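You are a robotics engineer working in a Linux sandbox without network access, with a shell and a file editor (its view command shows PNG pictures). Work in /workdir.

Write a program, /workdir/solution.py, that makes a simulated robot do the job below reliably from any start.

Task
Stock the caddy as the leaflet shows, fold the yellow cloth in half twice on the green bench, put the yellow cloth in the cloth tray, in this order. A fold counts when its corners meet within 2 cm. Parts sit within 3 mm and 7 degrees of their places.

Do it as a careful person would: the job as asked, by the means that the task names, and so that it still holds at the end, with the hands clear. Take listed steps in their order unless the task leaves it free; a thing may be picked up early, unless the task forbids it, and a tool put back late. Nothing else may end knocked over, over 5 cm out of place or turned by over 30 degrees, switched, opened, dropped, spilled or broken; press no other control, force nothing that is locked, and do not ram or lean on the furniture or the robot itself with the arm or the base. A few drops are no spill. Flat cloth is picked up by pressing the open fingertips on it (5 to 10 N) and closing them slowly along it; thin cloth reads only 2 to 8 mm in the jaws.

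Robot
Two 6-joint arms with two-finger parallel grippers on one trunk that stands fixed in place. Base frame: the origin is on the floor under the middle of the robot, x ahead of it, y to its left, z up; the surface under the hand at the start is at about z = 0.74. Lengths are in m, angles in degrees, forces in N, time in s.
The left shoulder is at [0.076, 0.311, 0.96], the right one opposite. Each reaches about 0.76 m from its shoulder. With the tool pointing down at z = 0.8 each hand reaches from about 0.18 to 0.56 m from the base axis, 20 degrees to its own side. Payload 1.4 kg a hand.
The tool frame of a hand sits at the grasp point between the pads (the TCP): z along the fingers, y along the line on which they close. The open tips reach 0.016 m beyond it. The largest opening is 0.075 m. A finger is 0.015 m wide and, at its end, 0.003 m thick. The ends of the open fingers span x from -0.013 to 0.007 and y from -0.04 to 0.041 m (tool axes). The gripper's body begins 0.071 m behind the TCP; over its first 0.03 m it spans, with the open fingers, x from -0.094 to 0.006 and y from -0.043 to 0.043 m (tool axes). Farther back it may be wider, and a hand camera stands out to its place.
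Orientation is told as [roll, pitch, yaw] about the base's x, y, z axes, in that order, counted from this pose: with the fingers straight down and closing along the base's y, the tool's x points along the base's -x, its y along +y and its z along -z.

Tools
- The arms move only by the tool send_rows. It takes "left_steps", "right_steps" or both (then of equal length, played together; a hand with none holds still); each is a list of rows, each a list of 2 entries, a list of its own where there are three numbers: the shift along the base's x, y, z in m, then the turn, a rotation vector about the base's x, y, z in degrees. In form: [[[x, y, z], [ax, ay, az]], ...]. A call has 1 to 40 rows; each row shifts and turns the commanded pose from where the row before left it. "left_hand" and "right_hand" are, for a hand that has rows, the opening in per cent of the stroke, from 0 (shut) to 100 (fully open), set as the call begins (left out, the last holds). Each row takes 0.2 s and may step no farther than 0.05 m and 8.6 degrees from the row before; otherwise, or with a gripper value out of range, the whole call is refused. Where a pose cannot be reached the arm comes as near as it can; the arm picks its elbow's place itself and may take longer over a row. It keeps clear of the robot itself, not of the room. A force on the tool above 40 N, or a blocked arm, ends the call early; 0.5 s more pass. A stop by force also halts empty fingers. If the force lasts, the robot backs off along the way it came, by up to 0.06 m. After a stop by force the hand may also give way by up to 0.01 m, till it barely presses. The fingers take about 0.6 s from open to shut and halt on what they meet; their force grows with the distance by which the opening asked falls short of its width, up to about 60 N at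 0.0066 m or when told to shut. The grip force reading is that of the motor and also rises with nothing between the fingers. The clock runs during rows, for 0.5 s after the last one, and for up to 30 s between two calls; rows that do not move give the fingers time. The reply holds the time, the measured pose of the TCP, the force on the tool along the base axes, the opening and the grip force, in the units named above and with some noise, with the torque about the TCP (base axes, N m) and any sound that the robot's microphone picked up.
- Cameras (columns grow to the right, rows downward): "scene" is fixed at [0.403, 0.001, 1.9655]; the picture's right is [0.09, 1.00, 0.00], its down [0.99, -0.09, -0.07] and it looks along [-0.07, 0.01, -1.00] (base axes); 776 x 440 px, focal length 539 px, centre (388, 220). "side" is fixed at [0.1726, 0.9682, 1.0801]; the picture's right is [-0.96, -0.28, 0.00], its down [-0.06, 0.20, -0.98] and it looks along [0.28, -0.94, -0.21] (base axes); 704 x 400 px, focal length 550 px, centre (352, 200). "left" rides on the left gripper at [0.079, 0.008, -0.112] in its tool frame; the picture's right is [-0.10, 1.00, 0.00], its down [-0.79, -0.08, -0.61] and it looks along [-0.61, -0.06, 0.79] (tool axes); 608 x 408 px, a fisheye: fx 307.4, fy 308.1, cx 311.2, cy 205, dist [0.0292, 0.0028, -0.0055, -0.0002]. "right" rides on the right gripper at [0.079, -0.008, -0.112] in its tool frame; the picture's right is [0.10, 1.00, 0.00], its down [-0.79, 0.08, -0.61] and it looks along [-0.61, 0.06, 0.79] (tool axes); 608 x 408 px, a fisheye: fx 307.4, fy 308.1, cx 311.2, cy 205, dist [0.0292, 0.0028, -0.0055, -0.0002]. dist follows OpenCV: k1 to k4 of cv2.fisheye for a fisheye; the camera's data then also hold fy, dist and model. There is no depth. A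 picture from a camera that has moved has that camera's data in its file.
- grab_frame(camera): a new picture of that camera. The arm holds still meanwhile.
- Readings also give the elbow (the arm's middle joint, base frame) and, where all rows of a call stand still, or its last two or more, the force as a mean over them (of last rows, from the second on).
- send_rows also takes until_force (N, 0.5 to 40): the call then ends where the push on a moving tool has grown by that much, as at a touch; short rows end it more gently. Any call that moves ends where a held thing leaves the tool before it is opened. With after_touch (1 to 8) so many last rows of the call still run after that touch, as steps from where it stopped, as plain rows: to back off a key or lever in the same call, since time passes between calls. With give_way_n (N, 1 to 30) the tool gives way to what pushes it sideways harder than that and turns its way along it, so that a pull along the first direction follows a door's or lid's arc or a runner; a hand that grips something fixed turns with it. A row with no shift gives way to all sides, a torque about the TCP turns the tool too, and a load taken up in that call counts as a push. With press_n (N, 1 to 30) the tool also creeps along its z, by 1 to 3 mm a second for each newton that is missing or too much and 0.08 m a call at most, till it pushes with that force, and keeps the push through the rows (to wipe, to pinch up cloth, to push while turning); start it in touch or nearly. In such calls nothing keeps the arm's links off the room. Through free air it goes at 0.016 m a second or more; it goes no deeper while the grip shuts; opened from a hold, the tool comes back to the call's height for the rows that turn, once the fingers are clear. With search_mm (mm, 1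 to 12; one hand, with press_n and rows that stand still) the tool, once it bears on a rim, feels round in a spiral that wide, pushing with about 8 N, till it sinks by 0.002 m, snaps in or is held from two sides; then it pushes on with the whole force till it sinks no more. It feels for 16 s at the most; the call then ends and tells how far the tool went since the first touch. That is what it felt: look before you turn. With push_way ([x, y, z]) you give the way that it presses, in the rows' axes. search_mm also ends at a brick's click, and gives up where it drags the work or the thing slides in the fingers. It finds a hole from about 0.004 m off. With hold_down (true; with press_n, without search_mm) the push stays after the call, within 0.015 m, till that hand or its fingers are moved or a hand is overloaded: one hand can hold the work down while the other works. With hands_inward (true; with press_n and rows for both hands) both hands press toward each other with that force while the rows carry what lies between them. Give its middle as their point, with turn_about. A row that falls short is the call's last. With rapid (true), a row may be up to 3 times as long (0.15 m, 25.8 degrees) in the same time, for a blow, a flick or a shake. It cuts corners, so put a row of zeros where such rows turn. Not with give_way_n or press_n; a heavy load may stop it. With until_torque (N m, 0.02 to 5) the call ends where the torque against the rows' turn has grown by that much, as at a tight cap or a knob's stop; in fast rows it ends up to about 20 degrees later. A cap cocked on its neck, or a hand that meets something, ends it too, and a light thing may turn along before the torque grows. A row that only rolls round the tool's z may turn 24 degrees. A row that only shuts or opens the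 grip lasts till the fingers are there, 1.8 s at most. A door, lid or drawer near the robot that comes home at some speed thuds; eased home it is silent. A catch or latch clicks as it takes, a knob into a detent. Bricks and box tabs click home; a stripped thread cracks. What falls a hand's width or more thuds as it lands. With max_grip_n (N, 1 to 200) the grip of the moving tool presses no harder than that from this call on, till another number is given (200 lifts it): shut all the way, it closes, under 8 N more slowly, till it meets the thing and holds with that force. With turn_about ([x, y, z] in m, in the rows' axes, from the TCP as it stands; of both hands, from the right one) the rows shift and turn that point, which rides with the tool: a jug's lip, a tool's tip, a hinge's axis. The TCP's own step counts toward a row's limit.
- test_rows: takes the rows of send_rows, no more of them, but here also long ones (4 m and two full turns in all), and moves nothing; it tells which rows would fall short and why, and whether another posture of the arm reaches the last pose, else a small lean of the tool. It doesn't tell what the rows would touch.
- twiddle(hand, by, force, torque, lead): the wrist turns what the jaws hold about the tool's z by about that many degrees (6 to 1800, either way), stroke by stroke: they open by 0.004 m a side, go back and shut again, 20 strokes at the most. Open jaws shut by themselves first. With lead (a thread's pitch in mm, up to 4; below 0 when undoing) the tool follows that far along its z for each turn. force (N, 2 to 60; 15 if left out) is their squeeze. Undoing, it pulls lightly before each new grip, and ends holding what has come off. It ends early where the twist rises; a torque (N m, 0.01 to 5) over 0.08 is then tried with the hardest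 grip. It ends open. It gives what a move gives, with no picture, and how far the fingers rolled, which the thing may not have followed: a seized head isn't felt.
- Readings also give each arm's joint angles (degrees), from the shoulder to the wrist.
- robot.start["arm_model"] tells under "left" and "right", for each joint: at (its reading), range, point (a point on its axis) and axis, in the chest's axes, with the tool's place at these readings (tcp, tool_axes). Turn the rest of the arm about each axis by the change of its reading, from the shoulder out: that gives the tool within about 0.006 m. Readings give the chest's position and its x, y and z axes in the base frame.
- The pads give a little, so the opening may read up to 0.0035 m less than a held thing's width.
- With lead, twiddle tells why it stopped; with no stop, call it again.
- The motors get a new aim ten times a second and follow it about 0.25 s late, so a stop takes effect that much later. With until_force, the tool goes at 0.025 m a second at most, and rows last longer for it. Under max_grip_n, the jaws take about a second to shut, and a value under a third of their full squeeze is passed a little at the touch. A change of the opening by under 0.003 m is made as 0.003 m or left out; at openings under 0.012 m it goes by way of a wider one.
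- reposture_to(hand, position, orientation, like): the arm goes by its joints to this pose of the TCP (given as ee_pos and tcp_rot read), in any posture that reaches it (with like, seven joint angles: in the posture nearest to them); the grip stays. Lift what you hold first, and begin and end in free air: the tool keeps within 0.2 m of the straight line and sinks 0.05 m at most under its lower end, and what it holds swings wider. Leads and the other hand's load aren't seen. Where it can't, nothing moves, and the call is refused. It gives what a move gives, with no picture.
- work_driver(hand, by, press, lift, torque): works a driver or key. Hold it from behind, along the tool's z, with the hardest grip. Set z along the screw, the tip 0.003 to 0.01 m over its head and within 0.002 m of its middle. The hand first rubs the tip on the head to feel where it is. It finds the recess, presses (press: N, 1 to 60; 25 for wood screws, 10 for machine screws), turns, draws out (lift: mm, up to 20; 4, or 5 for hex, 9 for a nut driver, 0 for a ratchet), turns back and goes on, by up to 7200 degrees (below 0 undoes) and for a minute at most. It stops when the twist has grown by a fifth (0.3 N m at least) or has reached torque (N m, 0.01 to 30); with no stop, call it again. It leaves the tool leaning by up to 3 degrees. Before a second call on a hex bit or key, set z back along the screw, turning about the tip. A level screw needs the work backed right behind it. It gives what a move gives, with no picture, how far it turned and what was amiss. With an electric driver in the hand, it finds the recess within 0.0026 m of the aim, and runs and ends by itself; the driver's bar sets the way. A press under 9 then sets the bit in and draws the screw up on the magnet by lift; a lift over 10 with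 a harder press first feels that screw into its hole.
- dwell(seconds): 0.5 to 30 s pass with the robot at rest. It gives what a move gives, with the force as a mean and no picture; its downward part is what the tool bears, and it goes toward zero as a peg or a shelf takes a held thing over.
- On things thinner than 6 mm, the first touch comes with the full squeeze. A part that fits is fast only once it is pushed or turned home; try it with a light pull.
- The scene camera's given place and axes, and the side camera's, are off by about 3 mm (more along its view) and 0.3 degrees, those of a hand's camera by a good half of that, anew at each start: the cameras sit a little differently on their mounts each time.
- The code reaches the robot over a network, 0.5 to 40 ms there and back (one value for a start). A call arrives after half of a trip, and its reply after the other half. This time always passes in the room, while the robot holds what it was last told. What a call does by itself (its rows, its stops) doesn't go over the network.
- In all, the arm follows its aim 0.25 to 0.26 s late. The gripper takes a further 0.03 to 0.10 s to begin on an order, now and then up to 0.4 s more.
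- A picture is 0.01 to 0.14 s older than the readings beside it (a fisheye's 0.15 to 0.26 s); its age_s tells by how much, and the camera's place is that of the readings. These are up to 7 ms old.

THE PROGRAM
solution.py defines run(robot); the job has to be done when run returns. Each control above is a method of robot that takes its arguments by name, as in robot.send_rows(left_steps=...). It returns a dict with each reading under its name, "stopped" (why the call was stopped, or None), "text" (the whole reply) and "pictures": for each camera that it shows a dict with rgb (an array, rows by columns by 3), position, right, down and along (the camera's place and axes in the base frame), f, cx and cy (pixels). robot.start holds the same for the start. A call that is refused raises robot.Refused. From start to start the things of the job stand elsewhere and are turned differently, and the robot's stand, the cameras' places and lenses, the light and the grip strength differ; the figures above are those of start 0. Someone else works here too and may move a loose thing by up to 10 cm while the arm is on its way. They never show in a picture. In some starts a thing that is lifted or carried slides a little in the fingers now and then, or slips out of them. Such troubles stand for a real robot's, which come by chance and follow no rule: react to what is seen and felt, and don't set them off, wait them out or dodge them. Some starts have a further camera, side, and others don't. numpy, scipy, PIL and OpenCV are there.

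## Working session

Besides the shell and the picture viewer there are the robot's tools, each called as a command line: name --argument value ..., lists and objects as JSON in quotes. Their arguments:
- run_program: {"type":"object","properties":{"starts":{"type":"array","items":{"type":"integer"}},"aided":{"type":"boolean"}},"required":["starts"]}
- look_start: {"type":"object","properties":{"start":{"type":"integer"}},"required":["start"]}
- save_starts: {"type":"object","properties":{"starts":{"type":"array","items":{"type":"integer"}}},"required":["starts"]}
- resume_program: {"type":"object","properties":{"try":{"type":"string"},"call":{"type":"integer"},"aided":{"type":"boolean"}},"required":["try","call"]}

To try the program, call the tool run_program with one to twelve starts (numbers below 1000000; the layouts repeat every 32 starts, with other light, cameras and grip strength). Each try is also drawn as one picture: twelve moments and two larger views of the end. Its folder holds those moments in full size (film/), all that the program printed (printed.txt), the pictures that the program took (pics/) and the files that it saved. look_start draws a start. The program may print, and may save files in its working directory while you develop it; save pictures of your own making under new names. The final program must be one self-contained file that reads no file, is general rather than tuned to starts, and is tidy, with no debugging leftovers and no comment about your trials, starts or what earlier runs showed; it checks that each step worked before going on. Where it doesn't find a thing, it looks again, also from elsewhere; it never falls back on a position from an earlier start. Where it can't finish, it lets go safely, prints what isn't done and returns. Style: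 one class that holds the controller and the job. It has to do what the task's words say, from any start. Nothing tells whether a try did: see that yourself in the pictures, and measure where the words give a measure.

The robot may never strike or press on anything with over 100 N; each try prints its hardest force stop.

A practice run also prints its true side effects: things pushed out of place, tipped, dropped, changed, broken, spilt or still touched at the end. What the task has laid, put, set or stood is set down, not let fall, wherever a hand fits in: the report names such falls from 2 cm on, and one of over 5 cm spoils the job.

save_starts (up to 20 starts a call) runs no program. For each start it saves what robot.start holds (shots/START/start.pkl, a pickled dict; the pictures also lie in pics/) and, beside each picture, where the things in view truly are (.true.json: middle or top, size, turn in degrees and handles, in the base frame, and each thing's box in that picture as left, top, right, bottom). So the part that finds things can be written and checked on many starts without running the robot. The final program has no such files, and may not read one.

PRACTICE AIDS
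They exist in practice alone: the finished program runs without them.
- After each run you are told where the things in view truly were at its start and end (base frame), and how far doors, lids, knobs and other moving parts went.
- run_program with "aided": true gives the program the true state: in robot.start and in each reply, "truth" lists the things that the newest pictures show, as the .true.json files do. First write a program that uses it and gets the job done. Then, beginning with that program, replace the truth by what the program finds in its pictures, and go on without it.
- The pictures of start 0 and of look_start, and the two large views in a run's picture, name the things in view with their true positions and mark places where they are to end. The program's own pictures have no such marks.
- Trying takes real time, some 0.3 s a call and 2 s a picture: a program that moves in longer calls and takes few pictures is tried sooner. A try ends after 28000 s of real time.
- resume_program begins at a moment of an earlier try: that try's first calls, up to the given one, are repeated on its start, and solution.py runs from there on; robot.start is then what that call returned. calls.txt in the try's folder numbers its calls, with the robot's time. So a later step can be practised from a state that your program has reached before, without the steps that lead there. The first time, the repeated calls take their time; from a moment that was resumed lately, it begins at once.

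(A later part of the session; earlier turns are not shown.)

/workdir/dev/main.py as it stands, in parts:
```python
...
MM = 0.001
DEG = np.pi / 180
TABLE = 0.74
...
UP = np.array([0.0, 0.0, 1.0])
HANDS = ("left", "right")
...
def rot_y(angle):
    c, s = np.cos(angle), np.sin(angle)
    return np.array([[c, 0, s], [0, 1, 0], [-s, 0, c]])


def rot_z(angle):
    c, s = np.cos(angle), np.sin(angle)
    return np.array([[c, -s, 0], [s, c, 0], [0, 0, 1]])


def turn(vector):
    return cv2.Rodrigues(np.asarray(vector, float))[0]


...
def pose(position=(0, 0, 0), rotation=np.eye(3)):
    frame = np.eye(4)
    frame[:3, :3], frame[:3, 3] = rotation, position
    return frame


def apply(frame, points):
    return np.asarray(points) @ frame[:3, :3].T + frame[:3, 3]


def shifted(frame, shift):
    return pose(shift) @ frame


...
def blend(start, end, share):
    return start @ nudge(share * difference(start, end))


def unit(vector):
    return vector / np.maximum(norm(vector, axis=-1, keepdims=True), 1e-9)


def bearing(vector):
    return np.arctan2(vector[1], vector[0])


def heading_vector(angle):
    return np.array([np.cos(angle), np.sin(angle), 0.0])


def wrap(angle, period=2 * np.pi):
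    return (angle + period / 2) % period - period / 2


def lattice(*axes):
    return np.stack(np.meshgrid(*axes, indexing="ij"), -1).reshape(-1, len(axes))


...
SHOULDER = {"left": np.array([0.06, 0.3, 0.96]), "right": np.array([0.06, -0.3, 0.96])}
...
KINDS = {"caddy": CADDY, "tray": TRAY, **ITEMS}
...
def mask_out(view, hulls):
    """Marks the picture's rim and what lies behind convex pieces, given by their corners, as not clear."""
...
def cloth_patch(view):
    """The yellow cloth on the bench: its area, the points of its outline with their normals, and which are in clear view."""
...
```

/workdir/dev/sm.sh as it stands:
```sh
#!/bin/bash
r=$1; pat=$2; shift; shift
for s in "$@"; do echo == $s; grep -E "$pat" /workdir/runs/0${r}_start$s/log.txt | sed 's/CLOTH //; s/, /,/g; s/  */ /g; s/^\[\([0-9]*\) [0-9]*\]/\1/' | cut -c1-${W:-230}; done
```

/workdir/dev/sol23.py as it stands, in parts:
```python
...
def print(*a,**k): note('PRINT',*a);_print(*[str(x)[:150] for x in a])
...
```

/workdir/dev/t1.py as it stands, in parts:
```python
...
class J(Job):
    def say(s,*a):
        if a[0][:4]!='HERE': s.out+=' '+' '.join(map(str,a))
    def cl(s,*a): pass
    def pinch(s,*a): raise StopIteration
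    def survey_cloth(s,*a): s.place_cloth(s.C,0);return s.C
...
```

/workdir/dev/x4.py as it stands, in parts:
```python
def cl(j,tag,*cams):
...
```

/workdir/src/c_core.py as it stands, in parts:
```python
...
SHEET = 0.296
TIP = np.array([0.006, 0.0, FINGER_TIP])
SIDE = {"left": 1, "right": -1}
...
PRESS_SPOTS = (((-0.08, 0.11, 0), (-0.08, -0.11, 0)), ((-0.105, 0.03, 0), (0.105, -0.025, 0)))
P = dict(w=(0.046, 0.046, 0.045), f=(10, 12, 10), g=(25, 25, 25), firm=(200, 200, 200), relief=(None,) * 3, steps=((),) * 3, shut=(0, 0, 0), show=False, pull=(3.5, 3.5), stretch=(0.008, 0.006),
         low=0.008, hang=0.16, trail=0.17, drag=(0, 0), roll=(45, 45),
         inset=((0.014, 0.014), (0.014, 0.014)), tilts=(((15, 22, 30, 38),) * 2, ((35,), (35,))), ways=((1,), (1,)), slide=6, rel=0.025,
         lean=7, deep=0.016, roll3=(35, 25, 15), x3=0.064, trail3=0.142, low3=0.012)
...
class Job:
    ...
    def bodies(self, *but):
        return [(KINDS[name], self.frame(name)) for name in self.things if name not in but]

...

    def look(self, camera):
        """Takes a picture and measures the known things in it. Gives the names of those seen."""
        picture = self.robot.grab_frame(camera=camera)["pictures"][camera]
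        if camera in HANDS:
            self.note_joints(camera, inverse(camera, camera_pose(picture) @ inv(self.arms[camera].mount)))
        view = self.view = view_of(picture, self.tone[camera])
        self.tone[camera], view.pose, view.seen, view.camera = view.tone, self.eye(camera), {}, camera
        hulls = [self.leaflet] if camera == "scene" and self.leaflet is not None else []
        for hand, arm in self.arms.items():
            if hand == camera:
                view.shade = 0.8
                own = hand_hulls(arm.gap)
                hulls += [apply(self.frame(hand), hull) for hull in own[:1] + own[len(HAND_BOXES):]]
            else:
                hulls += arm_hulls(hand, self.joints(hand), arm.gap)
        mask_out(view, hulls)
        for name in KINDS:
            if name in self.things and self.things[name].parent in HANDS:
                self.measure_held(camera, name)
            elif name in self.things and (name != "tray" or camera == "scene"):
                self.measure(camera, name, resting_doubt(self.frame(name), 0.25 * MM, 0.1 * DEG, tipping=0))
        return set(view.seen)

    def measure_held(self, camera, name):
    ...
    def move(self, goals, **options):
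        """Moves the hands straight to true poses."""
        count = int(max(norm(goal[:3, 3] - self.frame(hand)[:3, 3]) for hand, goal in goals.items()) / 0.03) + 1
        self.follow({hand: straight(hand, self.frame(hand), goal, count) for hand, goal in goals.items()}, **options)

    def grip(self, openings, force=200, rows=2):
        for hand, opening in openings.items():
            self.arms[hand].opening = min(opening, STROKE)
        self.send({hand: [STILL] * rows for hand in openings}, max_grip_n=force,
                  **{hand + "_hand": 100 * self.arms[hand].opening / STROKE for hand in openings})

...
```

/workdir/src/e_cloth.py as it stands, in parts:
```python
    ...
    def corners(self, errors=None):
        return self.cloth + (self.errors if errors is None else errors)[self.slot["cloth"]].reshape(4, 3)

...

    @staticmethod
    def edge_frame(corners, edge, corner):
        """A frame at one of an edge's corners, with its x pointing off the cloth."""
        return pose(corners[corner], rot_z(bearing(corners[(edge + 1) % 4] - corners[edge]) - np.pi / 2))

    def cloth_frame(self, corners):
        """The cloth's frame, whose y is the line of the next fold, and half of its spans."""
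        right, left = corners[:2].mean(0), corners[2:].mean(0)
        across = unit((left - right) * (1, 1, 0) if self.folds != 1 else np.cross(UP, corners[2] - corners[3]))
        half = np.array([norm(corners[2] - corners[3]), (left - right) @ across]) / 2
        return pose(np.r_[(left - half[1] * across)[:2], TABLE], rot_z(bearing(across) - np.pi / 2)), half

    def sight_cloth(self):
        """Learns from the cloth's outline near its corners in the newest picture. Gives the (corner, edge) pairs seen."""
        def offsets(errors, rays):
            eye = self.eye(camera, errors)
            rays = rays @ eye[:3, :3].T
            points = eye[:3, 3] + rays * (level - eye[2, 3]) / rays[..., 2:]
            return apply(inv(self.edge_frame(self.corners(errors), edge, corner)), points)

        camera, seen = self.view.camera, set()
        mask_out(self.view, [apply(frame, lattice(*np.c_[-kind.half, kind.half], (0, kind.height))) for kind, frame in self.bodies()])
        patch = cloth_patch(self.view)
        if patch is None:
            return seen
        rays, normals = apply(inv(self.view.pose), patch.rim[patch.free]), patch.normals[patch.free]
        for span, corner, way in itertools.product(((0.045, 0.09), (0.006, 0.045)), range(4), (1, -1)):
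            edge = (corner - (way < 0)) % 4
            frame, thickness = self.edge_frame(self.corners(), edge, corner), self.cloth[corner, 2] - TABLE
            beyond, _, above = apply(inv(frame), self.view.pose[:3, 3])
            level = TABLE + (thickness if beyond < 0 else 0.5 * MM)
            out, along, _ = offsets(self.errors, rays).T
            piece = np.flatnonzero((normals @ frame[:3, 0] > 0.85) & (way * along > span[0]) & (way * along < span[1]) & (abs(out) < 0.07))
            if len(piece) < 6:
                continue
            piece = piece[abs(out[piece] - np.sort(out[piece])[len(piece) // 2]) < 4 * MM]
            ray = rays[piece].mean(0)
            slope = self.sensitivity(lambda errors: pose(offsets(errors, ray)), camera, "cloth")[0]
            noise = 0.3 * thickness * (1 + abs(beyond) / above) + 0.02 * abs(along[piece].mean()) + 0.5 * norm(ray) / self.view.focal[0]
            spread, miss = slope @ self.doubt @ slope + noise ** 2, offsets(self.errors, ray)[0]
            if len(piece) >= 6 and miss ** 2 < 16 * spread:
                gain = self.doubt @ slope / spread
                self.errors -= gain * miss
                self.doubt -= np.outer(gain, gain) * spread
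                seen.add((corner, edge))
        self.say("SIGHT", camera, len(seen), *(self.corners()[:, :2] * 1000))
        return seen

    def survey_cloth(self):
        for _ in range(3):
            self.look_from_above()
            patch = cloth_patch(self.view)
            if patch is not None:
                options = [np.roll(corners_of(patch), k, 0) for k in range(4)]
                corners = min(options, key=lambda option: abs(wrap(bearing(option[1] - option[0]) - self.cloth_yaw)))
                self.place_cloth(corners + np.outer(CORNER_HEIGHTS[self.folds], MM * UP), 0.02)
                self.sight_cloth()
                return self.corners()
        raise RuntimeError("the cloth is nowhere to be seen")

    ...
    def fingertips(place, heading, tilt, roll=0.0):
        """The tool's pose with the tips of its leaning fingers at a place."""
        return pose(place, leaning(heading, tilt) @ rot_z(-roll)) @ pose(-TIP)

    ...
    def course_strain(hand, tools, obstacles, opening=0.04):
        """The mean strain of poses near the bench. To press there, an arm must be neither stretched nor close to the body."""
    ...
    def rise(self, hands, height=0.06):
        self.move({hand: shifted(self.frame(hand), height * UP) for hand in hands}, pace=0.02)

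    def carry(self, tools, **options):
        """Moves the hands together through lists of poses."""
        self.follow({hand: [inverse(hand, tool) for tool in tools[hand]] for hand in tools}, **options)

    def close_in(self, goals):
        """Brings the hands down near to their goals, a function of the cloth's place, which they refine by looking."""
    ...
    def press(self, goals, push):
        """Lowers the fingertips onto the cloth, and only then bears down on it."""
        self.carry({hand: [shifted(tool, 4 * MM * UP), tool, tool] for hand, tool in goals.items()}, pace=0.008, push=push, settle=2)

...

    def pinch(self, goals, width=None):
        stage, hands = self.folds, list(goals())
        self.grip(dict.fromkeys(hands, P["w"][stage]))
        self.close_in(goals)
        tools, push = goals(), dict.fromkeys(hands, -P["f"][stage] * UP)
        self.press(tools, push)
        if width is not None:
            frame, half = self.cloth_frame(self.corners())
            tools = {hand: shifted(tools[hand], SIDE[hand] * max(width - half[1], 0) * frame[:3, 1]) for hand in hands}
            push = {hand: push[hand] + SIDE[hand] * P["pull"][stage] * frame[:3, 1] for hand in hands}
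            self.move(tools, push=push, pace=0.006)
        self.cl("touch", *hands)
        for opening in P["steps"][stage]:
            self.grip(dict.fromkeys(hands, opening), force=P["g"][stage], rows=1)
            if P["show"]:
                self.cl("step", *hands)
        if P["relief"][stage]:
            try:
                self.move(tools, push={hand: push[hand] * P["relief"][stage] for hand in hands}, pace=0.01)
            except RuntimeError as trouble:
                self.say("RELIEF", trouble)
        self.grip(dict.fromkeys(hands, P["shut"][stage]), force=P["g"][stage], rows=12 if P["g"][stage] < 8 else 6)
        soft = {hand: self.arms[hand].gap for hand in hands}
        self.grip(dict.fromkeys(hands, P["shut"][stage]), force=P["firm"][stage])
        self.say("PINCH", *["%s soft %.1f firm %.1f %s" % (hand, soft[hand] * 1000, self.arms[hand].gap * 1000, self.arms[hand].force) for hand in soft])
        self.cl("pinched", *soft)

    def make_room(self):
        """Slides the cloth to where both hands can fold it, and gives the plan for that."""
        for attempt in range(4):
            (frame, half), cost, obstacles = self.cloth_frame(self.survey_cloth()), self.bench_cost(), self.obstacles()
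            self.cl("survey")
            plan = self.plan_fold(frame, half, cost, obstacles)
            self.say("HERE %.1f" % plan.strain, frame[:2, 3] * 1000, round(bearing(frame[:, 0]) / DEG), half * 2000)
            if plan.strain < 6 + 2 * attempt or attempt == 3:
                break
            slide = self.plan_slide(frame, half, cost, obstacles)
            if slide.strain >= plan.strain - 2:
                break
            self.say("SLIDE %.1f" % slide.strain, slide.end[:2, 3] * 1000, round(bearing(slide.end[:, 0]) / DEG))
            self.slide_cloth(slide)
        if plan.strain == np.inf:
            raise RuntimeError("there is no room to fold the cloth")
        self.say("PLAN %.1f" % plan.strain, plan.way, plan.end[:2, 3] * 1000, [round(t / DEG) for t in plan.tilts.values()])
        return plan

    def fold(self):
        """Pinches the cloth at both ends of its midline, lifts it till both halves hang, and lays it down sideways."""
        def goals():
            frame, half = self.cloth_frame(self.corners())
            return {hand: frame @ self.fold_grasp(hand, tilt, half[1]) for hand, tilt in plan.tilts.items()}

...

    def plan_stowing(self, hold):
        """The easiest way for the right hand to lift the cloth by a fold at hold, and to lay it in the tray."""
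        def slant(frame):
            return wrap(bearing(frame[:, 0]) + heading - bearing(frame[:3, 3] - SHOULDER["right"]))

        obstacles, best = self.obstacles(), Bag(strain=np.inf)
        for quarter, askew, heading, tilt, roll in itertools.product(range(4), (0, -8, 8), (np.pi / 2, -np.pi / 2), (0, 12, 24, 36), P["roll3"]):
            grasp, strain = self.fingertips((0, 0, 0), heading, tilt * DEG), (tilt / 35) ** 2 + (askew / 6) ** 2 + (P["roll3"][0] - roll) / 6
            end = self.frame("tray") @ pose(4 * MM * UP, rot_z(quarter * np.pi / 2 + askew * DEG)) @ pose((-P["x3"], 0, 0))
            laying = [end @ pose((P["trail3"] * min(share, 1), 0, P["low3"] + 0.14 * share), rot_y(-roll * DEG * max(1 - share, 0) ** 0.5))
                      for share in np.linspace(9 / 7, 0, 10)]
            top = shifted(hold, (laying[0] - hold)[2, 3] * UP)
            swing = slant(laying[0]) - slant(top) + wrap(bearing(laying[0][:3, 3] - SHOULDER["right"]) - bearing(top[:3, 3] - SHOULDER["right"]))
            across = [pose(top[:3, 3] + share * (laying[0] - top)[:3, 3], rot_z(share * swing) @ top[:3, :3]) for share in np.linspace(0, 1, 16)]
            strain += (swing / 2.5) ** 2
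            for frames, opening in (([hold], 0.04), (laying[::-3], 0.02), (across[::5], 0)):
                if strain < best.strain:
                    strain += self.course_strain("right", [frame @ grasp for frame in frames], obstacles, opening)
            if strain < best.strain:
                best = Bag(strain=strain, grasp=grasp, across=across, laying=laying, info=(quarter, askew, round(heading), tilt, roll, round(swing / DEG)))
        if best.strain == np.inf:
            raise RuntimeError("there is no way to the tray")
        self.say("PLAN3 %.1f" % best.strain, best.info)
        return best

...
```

View /workdir/v/a.png

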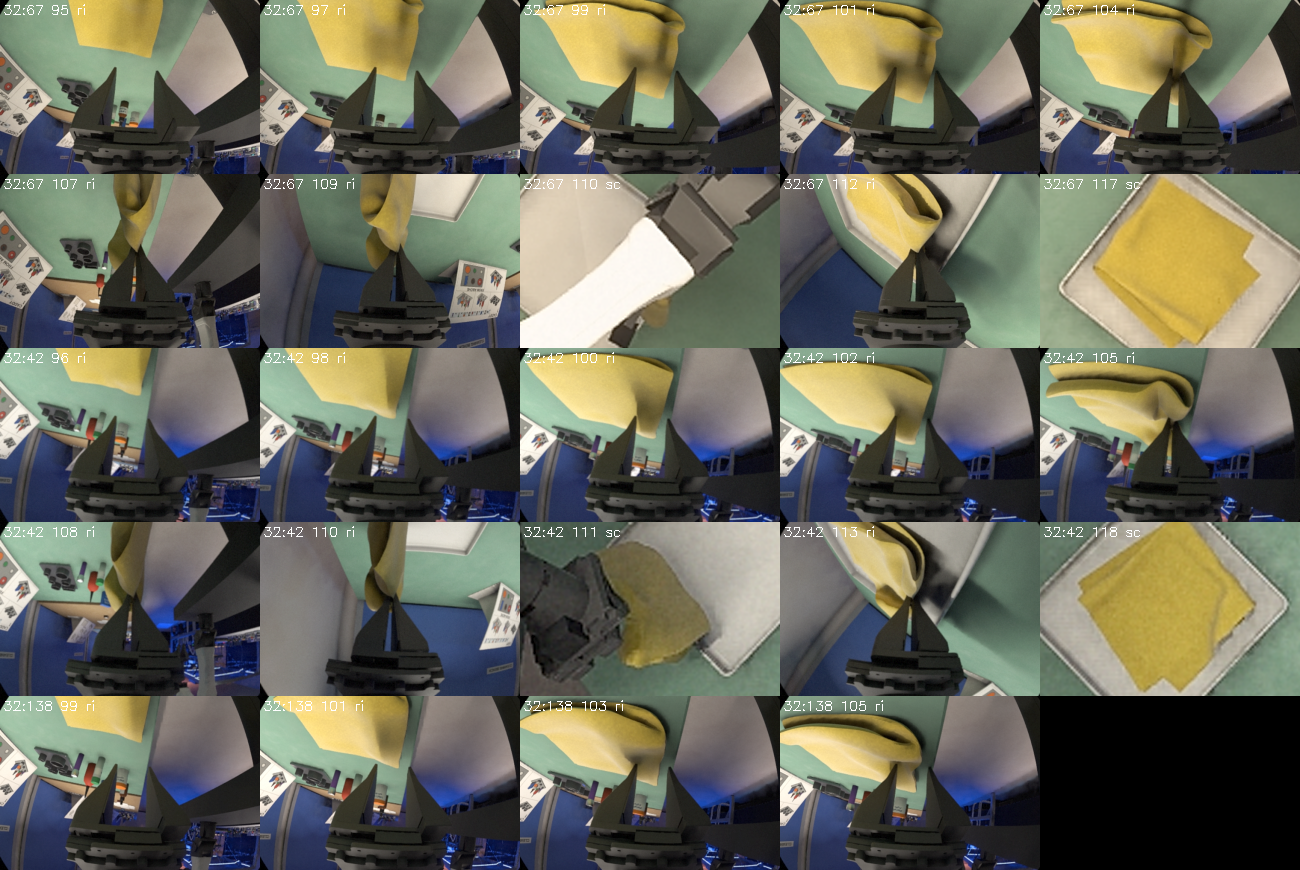

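```bash
cd /workdir/runs; python - <<'E'
import glob,re,numpy as np
for f in sorted(glob.glob('0*_start*/log.txt')):
    t=open(f).read();L=re.findall(r'CLOTH (\w+) (\[\[.*?\]\])',t);tags=[a for a,b in L]
    if 'FOLD2' not in tags or 'TRAY' not in tags: continue
    i=tags.index('FOLD2');sp=lambda s:int(max(np.linalg.norm(a-b) for a in np.array(eval(s)) for b in np.array(eval(s))))
    if sp(L[i][1])>32: continue
    v=re.search(r'VAR (.*)',t);p=re.search(r'PLAN3 (.*)',t)
    print(f[1:-8].replace('_start',':'),' '.join('%s %d'%(a[:3],sp(b)) for a,b in L[i:] if a!='touch'),'|',(p.group(1) if p else '')[:34],(re.search(r"holds.: (\(.*?,\))",t) or [0,''])[1].replace(' ',''))
E
grep -n "def stow_cloth" -A32 ../dev/e_cloth_23.txt | head -60
```

```text
19:29 FOL 32 pre 26 pin 23 lif 116 lai 203 ope 205 TRA 205 |  
19:42 FOL 27 pre 24 pin 19 lif 115 lai 70 ope 70 TRA 70 |  
20:10 FOL 29 pre 29 pin 29 lif 231 lai 171 ope 177 swe 199 TRA 199 | 2.4325313793647427 3 90 30 
20:29 FOL 28 pre 22 pin 35 lif 204 lai 169 ope 168 swe 168 TRA 169 | 1.2127780785582876 3 90 20 
20:58 FOL 30 pre 34 pin 37 lif 185 lai 186 ope 184 swe 184 TRA 183 | 0.43366567614647666 3 90 10 
27:35 FOL 23 pin 24 lif 25 ove 25 lai 36 TRA 35 | 1.3 (3, 20) 
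27:51 FOL 28 pin 26 lif 23 ove 23 lai 28 TRA 27 | 1.6 (2, 20) 
28:51 FOL 31 pin 30 lif 29 ove 28 lai 28 TRA 29 | 12.8 (3, 0, 20, -111) 
29:19 FOL 31 pin 31 tur 31 ove 32 lai 34 TRA 34 | 7.3 (0.02, 0, -12, 0.2, 53, 0, 10) 
29:26 FOL 32 pin 33 tur 35 ove 39 lai 42 TRA 41 | 6.5 (0.074, 0, 0, 0.3, 88, 0, 10) 
30:19 FOL 29 pin 28 tur 28 ove 36 lai 37 TRA 36 | 8.2 (90, 3, -12, 0.2, 81, 0, 20) ((90,0.012,0.05),)
30:26 FOL 13 pin 10 tur 10 ove 13 lai 12 TRA 12 | 9.3 (45, 0, 0, 0.2, 111, 0, 0) 
30:29 FOL 15 pin 15 tur 15 ove 23 lai 26 TRA 26 | 10.1 (90, 3, 0, 0.1, 120, 0, 10) ((90,0.012,0.025),)
30:42 FOL 15 pin 16 tur 16 ove 22 lai 22 TRA 22 | 9.0 (90, 3, 0, 0.1, 98, 0, 30) ((90,0.012,0.05),)
30:7 FOL 13 pin 13 tur 11 ove 29 lai 20 TRA 20 | 9.6 (45, 0, 0, 0.2, 116, 0, 0) 
32:138 FOL 22 pin 20 lif 117 ove 169 lai 158 TRA 158 | 4.5 (3, -8, 2, 36, 35, -85) 
32:42 FOL 9 pin 12 lif 54 ove 51 lai 43 TRA 44 | 4.6 (3, -8, 2, 36, 35, -85) 
32:67 FOL 7 pin 8 lif 53 ove 58 lai 54 TRA 54 | 2.1 (3, 0, 2, 24, 35, -77) 
32:99 FOL 23 pin 24 lif 53 ove 60 lai 65 TRA 66 | 2.0 (3, 0, 2, 24, 35, -74) 
239:    def stow_cloth(self):
240-        corners, obstacles = self.survey_cloth(3.5 * MM), self.obstacles()
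241-        self.cl("FOLD2")
242-        depth, best, high = P["w"][2] / 2 - P["gap"][2], Bag(strain=np.inf), P["high"]
243-        last = [(0.03, 0.035, 0), (0, P["low"][2], 0)]
244-        if high > 0.15:
245-            first, second = [(depth, 0.02, 0), (0.06, 0.11, 0), (0.12, high, 0)], [(0.145, high, 0), (0.145, 0.14, 0), (0.11, 0.095, 0), *last]
246-        else:
247-            first, second = [(depth, 0.02, 0), (depth, high, 0)], [(0.25, high, 0), (0.1, high, 0), *last]
248-        for quarter, tilt in itertools.product(range(4), (0, 10, 20, 30, 40)):
249-            hold = self.edge_hold(0, 1, norm(corners[1] - corners[0]) / 2, -90, tilt)
250-            start, tray = self.held_frame(hold), self.frame("tray") @ pose(4 * MM * UP, rot_z(quarter * np.pi / 2))
251-            end = tray @ pose((0.068, -hold.grasp[1, 3] + hold.grasp[1, :3] @ -TIP, 0))
252-            lift, down = self.course(start, *first), self.course(end, *second)
253-            strain = self.course_strain("right", [frame @ hold.grasp for frame in (start @ self.astride(2), lift[-1], down[0], down[-1])], obstacles) + (tilt / 20) ** 2
254-            strain += norm(turn_vector(lift[-1][:3, :3].T @ down[0][:3, :3])) ** 2 * 3
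255-            if strain < best.strain:
256-                best = Bag(strain=strain, end=end, hold=hold, lift=lift, down=down, info=(quarter, tilt), start=start)
257-        if best.strain == np.inf:
258-            raise RuntimeError("there is no way to the tray")
259-        self.say("PLAN3 %.1f" % best.strain, best.info)
260-        self.pinch({"right": best.hold}, 2)
261-        lift = [self.held_frame(best.hold) @ inv(best.start) @ frame @ best.hold.grasp for frame in best.lift]
262-        down = [frame @ best.hold.grasp for frame in best.down]
263-        self.carry({"right": lift}, pace=0.015)
264-        self.cl("lifted", "right")
265-        self.carry({"right": [blend(lift[-1], down[0], k / 10) for k in range(1, 11)]}, pace=0.02, settle=3)
266-        self.cl("over", "right")
267-        self.carry({"right": down}, pace=0.015)
268-        self.release({"right": best.end}, 2, {"right": best.hold})
```

```bash
cd /workdir/dev; grep -n "def plan_stowing" -A60 e_cloth_28.txt | cut -c1-220; for r in "27 35" "27 51" "28 51"; do W=170 ./sm.sh ${r% *} "CLOTH|PINCH|PLAN3" ${r#* } | tail -8; done
```

```text
76 FOLD2 [[488,176,742],[502,195,741],[501,189,755],[492,175,741]] top 0.761 open 0.29
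76 PLAN3 1.3 (3,20)
86 PINCH right soft 8.7 firm 8.7 [-0.2 -0.2 12.5]
87 pinched [[488,164,742],[502,184,741],[501,178,754],[491,163,741]] top 0.767 open 0.25
89 lifted [[492,156,742],[504,176,741],[516,158,749],[495,156,741]] top 0.82 open 0.24
92 over [[534,44,742],[546,64,741],[559,45,748],[538,43,741]] top 0.824 open 0.23
95 laid [[589,-162,746],[604,-153,745],[621,-177,753],[591,-163,745]] top 0.779 open 0.27
99 TRAY [[589,-162,746],[604,-153,745],[621,-176,753],[591,-163,745]] top 0.764 open 0.28
76 FOLD2 [[532,122,742],[525,119,744],[545,106,759],[540,122,741]] top 0.771 open 0.27
76 PLAN3 1.6 (2,20)
86 PINCH right soft 9.0 firm 3.4 [-2.7 -2.5 13.6]
87 pinched [[542,102,742],[537,99,744],[554,85,759],[549,101,741]] top 0.776 open 0.22
89 lifted [[556,72,742],[550,70,744],[566,57,756],[563,71,741]] top 0.832 open 0.19
92 over [[663,-88,742],[657,-89,744],[670,-102,759],[670,-91,741]] top 0.845 open 0.17
95 laid [[619,-301,747],[618,-301,748],[625,-320,761],[626,-297,745]] top 0.791 open 0.23
99 TRAY [[620,-300,747],[618,-301,748],[626,-320,760],[626,-297,745]] top 0.781 open 0.26
87 PLAN3 12.8 (3,0,20,-111)
96 touch [[382,35,741],[402,34,746],[389,25,744],[372,24,742]] r [515,-79,749] roll 6.9 d [114,95,109,126] top 0.782
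98 PINCH right soft 4.0 firm 3.6 [ 4.4 0.6 14.8]
99 pinched [[383,24,741],[403,23,746],[392,13,744],[375,11,742]] r [517,-75,749] roll 6.1 d [118,99,111,127] top 0.781
101 lifted [[381,25,741],[400,24,745],[390,14,744],[373,13,742]] top 0.815
104 over [[627,-251,745],[616,-271,749],[609,-260,748],[619,-243,747]] top 0.825
106 laid [[590,-264,745],[580,-284,749],[573,-274,748],[582,-256,747]] top 0.781
110 TRAY [[590,-264,745],[580,-285,749],[573,-275,748],[582,-256,747]] top 0.777
```

```bash
cd /workdir/src; python - <<'E'
s=open('c_core.py').read()
s=s.replace('''    def look(self, camera):
        """Takes a picture and measures the known things in it. Gives the names of those seen."""
        picture''','''    def take_picture(self, camera):
        picture''')
s=s.replace('''        mask_out(view, hulls)
        for name in KINDS:
            if name in self.things and self.things[name].parent in HANDS:''','''        mask_out(view, hulls)

    def look(self, camera):
        """Takes a picture and measures the known things in it. Gives the names of those seen."""
        self.take_picture(camera)
        for name in KINDS:
            if name in self.things and self.things[name].parent in HANDS:''')
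s=s.replace('        return set(view.seen)\n','        return set(self.view.seen)\n')
a=s.index('P = dict(');b=s.index('STILL =')
s=s[:a]+'''P = dict(w=(0.046, 0.046, 0.036), f=(10, 12, 10), g=(5, 5, 25), firm=(200, 200, 200), pull=(3.5, 3.5), stretch=(0.008, 0.006),
         low=0.008, hang=0.16, trail=0.17, drag=(0, 0), roll=(45, 45),
         inset=((0.014, 0.014), (0.014, 0.014)), tilts=(((15, 22, 30, 38),) * 2, ((35,), (35,))), ways=((1,), (1,)), slide=6, rel=0.025,
         diag=True, scoop=(55, 48), lean=7, deep=0.022, roll3=(35, 25, 15), low3=0.012)
'''+s[b:]
open('c_core.py','w').write(s)

s=open('e_cloth.py').read()
s=s.replace('''    def sight_cloth(self):
        """Learns from the cloth's outline near its corners in the newest picture. Gives the (corner, edge) pairs seen."""
''','''    def cloth_outline(self):
        """The points of the cloth's outline that are in clear view in the newest picture, and their normals."""
        mask_out(self.view, [apply(frame, lattice(*np.c_[-kind.half, kind.half], (0, kind.height))) for kind, frame in self.bodies()])
        patch = cloth_patch(self.view)
        return np.zeros((2, 0, 3)) if patch is None else (patch.rim[patch.free], patch.normals[patch.free])

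    def sight_cloth(self):
        """Learns from the cloth's outline near its corners in the newest picture. Gives the (corner, edge) pairs seen."""
''')
a=s.index('        camera, seen = self.view.camera, set()');b=s.index('        for span, corner, way in')
s=s[:a]+'''        camera, seen, (points, normals) = self.view.camera, set(), self.cloth_outline()
        rays = apply(inv(self.view.pose), points)
'''+s[b:]
s=s.replace('0.02 * abs(along[piece].mean())','0.04 * abs(along[piece].mean())')
s=s.replace('''    def survey_cloth(self):''','''    def off_centre(self, hand):
        """With both fingertips pressing: how the tool must move to stand level and midway between the cloth's ends."""
        self.take_picture(hand)
        tool = self.frame(hand)
        tip, across = apply(tool, TIP), unit(tool[:3, 1] * (1, 1, 0))
        levelling = turn(np.cross(tool[:3, 1], across))
        self.view.pose = pose(np.r_[tip[:2], TABLE + 2 * MM * (1 + self.folds)], levelling) @ pose(-tip) @ self.view.pose
        points, normals = self.cloth_outline()
        aside, inward = (points - tip) @ across, (points - tip) @ np.cross(across, UP)
        ends = []
        for side in (-1, 1):
            end = np.flatnonzero((side * normals @ across > 0.85) & (abs(side * aside - SHEET / 2) < 0.03) & (abs(inward - 0.04) < 0.045))
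            ends += [np.median(aside[end[np.argsort(inward[end])[:16]]])] if len(end) > 5 else []
        self.say("CENTRE", hand, np.array(ends) * 1000, "off %.1f roll %.2f" % (np.sum(ends) * 500, tool[2, 1] / DEG))
        return (np.mean(ends) if len(ends) == 2 else 0) * across, levelling.T

    def survey_cloth(self):''')
a=s.index('    def pinch(');b=s.index('    def make_room')
s=s[:a]+'''    def pinch(self, goals, width=None):
        stage, hands = self.folds, list(goals())
        self.grip(dict.fromkeys(hands, P["w"][stage]))
        self.close_in(goals)
        tools, push = goals(), dict.fromkeys(hands, -P["f"][stage] * UP)
        self.press(tools, push)
        if width is not None:
            for _ in range(3):
                fixes = {hand: self.off_centre(hand) for hand in hands}
                if all(norm(shift) < 2 * MM and abs(self.frame(hand)[2, 1] - tools[hand][2, 1]) < 0.6 * DEG for hand, (shift, _) in fixes.items()):
                    break
                for hand, (shift, roll) in fixes.items():
                    tip = apply(tools[hand], TIP)
                    tools[hand] = pose(tip + shift, roll @ turn(np.cross(tools[hand][:3, 1], unit(tools[hand][:3, 1] * (1, 1, 0))))) @ pose(-tip) @ tools[hand]
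                self.rise(hands, 0.012)
                self.move({hand: shifted(tool, 0.015 * UP) for hand, tool in tools.items()})
                self.press(tools, push)
            frame, half = self.cloth_frame(self.corners())
            tools = {hand: shifted(tools[hand], SIDE[hand] * max(width - half[1], 0) * frame[:3, 1]) for hand in hands}
            push = {hand: push[hand] + SIDE[hand] * P["pull"][stage] * frame[:3, 1] for hand in hands}
            self.move(tools, push=push, pace=0.006)
        self.cl("touch", *hands)
        self.grip(dict.fromkeys(hands, 0), force=P["g"][stage], rows=12 if P["g"][stage] < 8 else 6)
        soft = {hand: self.arms[hand].gap for hand in hands}
        self.grip(dict.fromkeys(hands, 0), force=P["firm"][stage])
        self.say("PINCH", *["%s soft %.1f firm %.1f %s" % (hand, soft[hand] * 1000, self.arms[hand].gap * 1000, self.arms[hand].force) for hand in soft])
        self.cl("pinched", *soft)

'''+s[b:]
a=s.index('    def plan_stowing(')
s=s[:a]+'''    @staticmethod
    def scooping(depth, roll):
        """The place of the open fingertips in a fold's frame, with the lower one on the bench this far under the fold."""
        if not roll:
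            return pose((depth, 0, 0), rot_y(-P["lean"] * DEG))
        return pose((depth, 0, 0), rot_y(-roll)) @ pose((P["w"][2] / 2 + 3 * MM, 0, 0))

    def plan_stowing(self, hold):
        """The easiest way for the right hand to lift the cloth by a fold at hold, and to lay it in the tray."""
        def slant(frame):
            return wrap(bearing(frame[:, 0]) + heading - bearing(frame[:3, 3] - SHOULDER["right"]))

        obstacles, best = self.obstacles(), Bag(strain=np.inf)
        length, back = (0.19, 0.088) if P["diag"] else (0.14, 0.064)
        for heading, tilt in itertools.product((np.pi / 2, -np.pi / 2), (0, 12, 24, 36)):
            grasp = pose(-9 * MM * np.cos(tilt * DEG) * heading_vector(heading)) @ self.fingertips((0, 0, 0), heading, tilt * DEG)
            first, scoop = min((k + self.course_strain("right", [hold @ self.scooping(depth, roll * DEG) @ grasp for depth in (-0.015, P["deep"])], obstacles), roll * DEG)
                               for k, roll in enumerate(P["scoop"]))
            for quarter, askew, roll in itertools.product(range(4), (0, -8, 8), P["roll3"]):
                strain = first + (tilt / 35) ** 2 + (askew / 6) ** 2 + (P["roll3"][0] - roll) / 6
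                end = self.frame("tray") @ pose(4 * MM * UP, rot_z((quarter + P["diag"] / 2) * np.pi / 2 + askew * DEG)) @ pose((-back, 0, 0))
                laying = [end @ pose((length * min(share, 1), 0, P["low3"] + length * share), rot_y(-roll * DEG * max(1 - share, 0) ** 0.5))
                          for share in [1 + 0.035 / length, *np.linspace(1, 0, 9)]]
                top = hold @ pose((length / 3, 0, (laying[0] - hold)[2, 3]))
                swing = slant(laying[0]) - slant(top) + wrap(bearing(laying[0][:3, 3] - SHOULDER["right"]) - bearing(top[:3, 3] - SHOULDER["right"]))
                across = [pose(top[:3, 3] + share * (laying[0] - top)[:3, 3], rot_z(share * swing) @ top[:3, :3]) for share in np.linspace(0, 1, 16)]
                strain += (swing / 2.5) ** 2
                for frames, opening in ((laying[::-3], 0.02), (across[::5], 0)):
                    if strain < best.strain:
                        strain += self.course_strain("right", [frame @ grasp for frame in frames], obstacles, opening)
                if strain < best.strain:
                    best = Bag(strain=strain, grasp=grasp, scoop=scoop, across=across, laying=laying,
                               info=(quarter, askew, round(heading), tilt, round(scoop / DEG), roll, round(swing / DEG), round(first, 1)))
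        if best.strain == np.inf:
            raise RuntimeError("there is no way to the tray")
        self.say("PLAN3 %.1f" % best.strain, best.info)
        return best

    def stow_cloth(self):
        """Lifts the folded cloth by its last fold, and lays it in the tray."""
        def hold():
            frame, half = self.cloth_frame(self.corners())
            return frame @ pose((P["diag"] * half[0], -half[1], 0), rot_z(np.pi / 2 + P["diag"] * np.pi / 4))

        def take(frames, **options):
            self.carry({"right": [frame @ plan.grasp for frame in frames]}, **options)

        def under(depth):
            return hold() @ self.scooping(depth, plan.scoop)

        self.survey_cloth()
        self.cl("FOLD2")
        plan = self.plan_stowing(hold())
        if plan.scoop:
            push = {"right": -2 * UP}
            self.grip({"right": P["w"][2]})
            self.close_in(lambda: {"right": under(-0.015) @ plan.grasp})
            self.press({"right": under(-0.015) @ plan.grasp}, push)
            take([under(depth) for depth in np.linspace(-0.015, P["deep"], 5)[1:]], pace=0.006, push=push, pushing=True)
            self.cl("touch", "right")
            self.grip({"right": 0}, force=25, rows=6)
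            self.grip({"right": 0})
            self.say("PINCH %.1f" % (self.arms["right"].gap * 1000))
            self.cl("pinched", "right")
        else:
            self.pinch(lambda: {"right": under(P["deep"]) @ plan.grasp})
        start = shifted(self.frame("right") @ inv(plan.grasp), 0.015 * UP)
        take([start], pace=0.008)
        take([blend(start, plan.across[0], share) for share in np.linspace(0.125, 1, 8)], pace=0.025)
        self.cl("lifted", "right")
        take(plan.across, pace=0.025, settle=3)
        self.cl("over", "right")
        take(plan.laying, pace=0.015)
        self.cl("laid", "right")
        self.grip({"right": P["rel"]}, rows=3)
        self.move({"right": self.frame("right") @ pose(-0.04 * UP)}, pace=0.015)
        self.rise(["right"], 0.05)
'''
open('e_cloth.py','w').write(s)
E
./build.sh dbg.py x4.py v_.py; cd ../dev; sed -i 's/    def pinch(s,\*a): raise StopIteration/    def pinch(s,*a): raise StopIteration\n    def grip(s,*a): raise StopIteration/' t1.py
for v in "dict()" "dict(diag=False)" "dict(scoop=(0,))"; do echo $v; python t1.py "[3,7,10,19]" "$v" > /tmp/a.txt & python t1.py "[26,29,5,15]" "$v" >/tmp/b.txt; wait; cat /tmp/a.txt /tmp/b.txt | sed 's/ .* P3/ P3/; s/ e[0-9].*there/ there/'; done
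```

```text
dict()
3 there is no way to the tray 4s
7 there is no way to the tray 2s
10 there is no way to the tray 4s
19 there is no way to the tray 3s
26 there is no way to the tray 1s
29 there is no way to the tray 2s
5 there is no way to the tray 4s
15 there is no way to the tray 5s
dict(diag=False)
3 P3 2.8 (2, 0, 2, 24, 55, 35, -78, (0.9)) 3s
7 P3 2.3 (2, 0, 2, 24, 55, 35, -69, (0.8)) 2s
10 P3 4.3 (2, 0, 2, 36, 48, 35, -83, (1.8)) 4s
19 P3 2.9 (2, 0, 2, 24, 55, 35, -105, (0.9)) 3s
26 P3 2.8 (2, 0, 2, 24, 55, 35, -87, (0.9)) 1s
29 P3 3.5 (2, 0, 2, 36, 55, 35, -59, (1.3)) 2s
5 there is no way to the tray 4s
15 P3 8.9 (1, 8, 2, 36, 55, 15, -124, (1.2)) 5s
dict(scoop=(0,))
3 there is no way to the tray 4s
7 there is no way to the tray 2s
10 there is no way to the tray 4s
19 there is no way to the tray 3s
26 there is no way to the tray 1s
29 there is no way to the tray 2s
5 there is no way to the tray 4s
15 there is no way to the tray 6s
```

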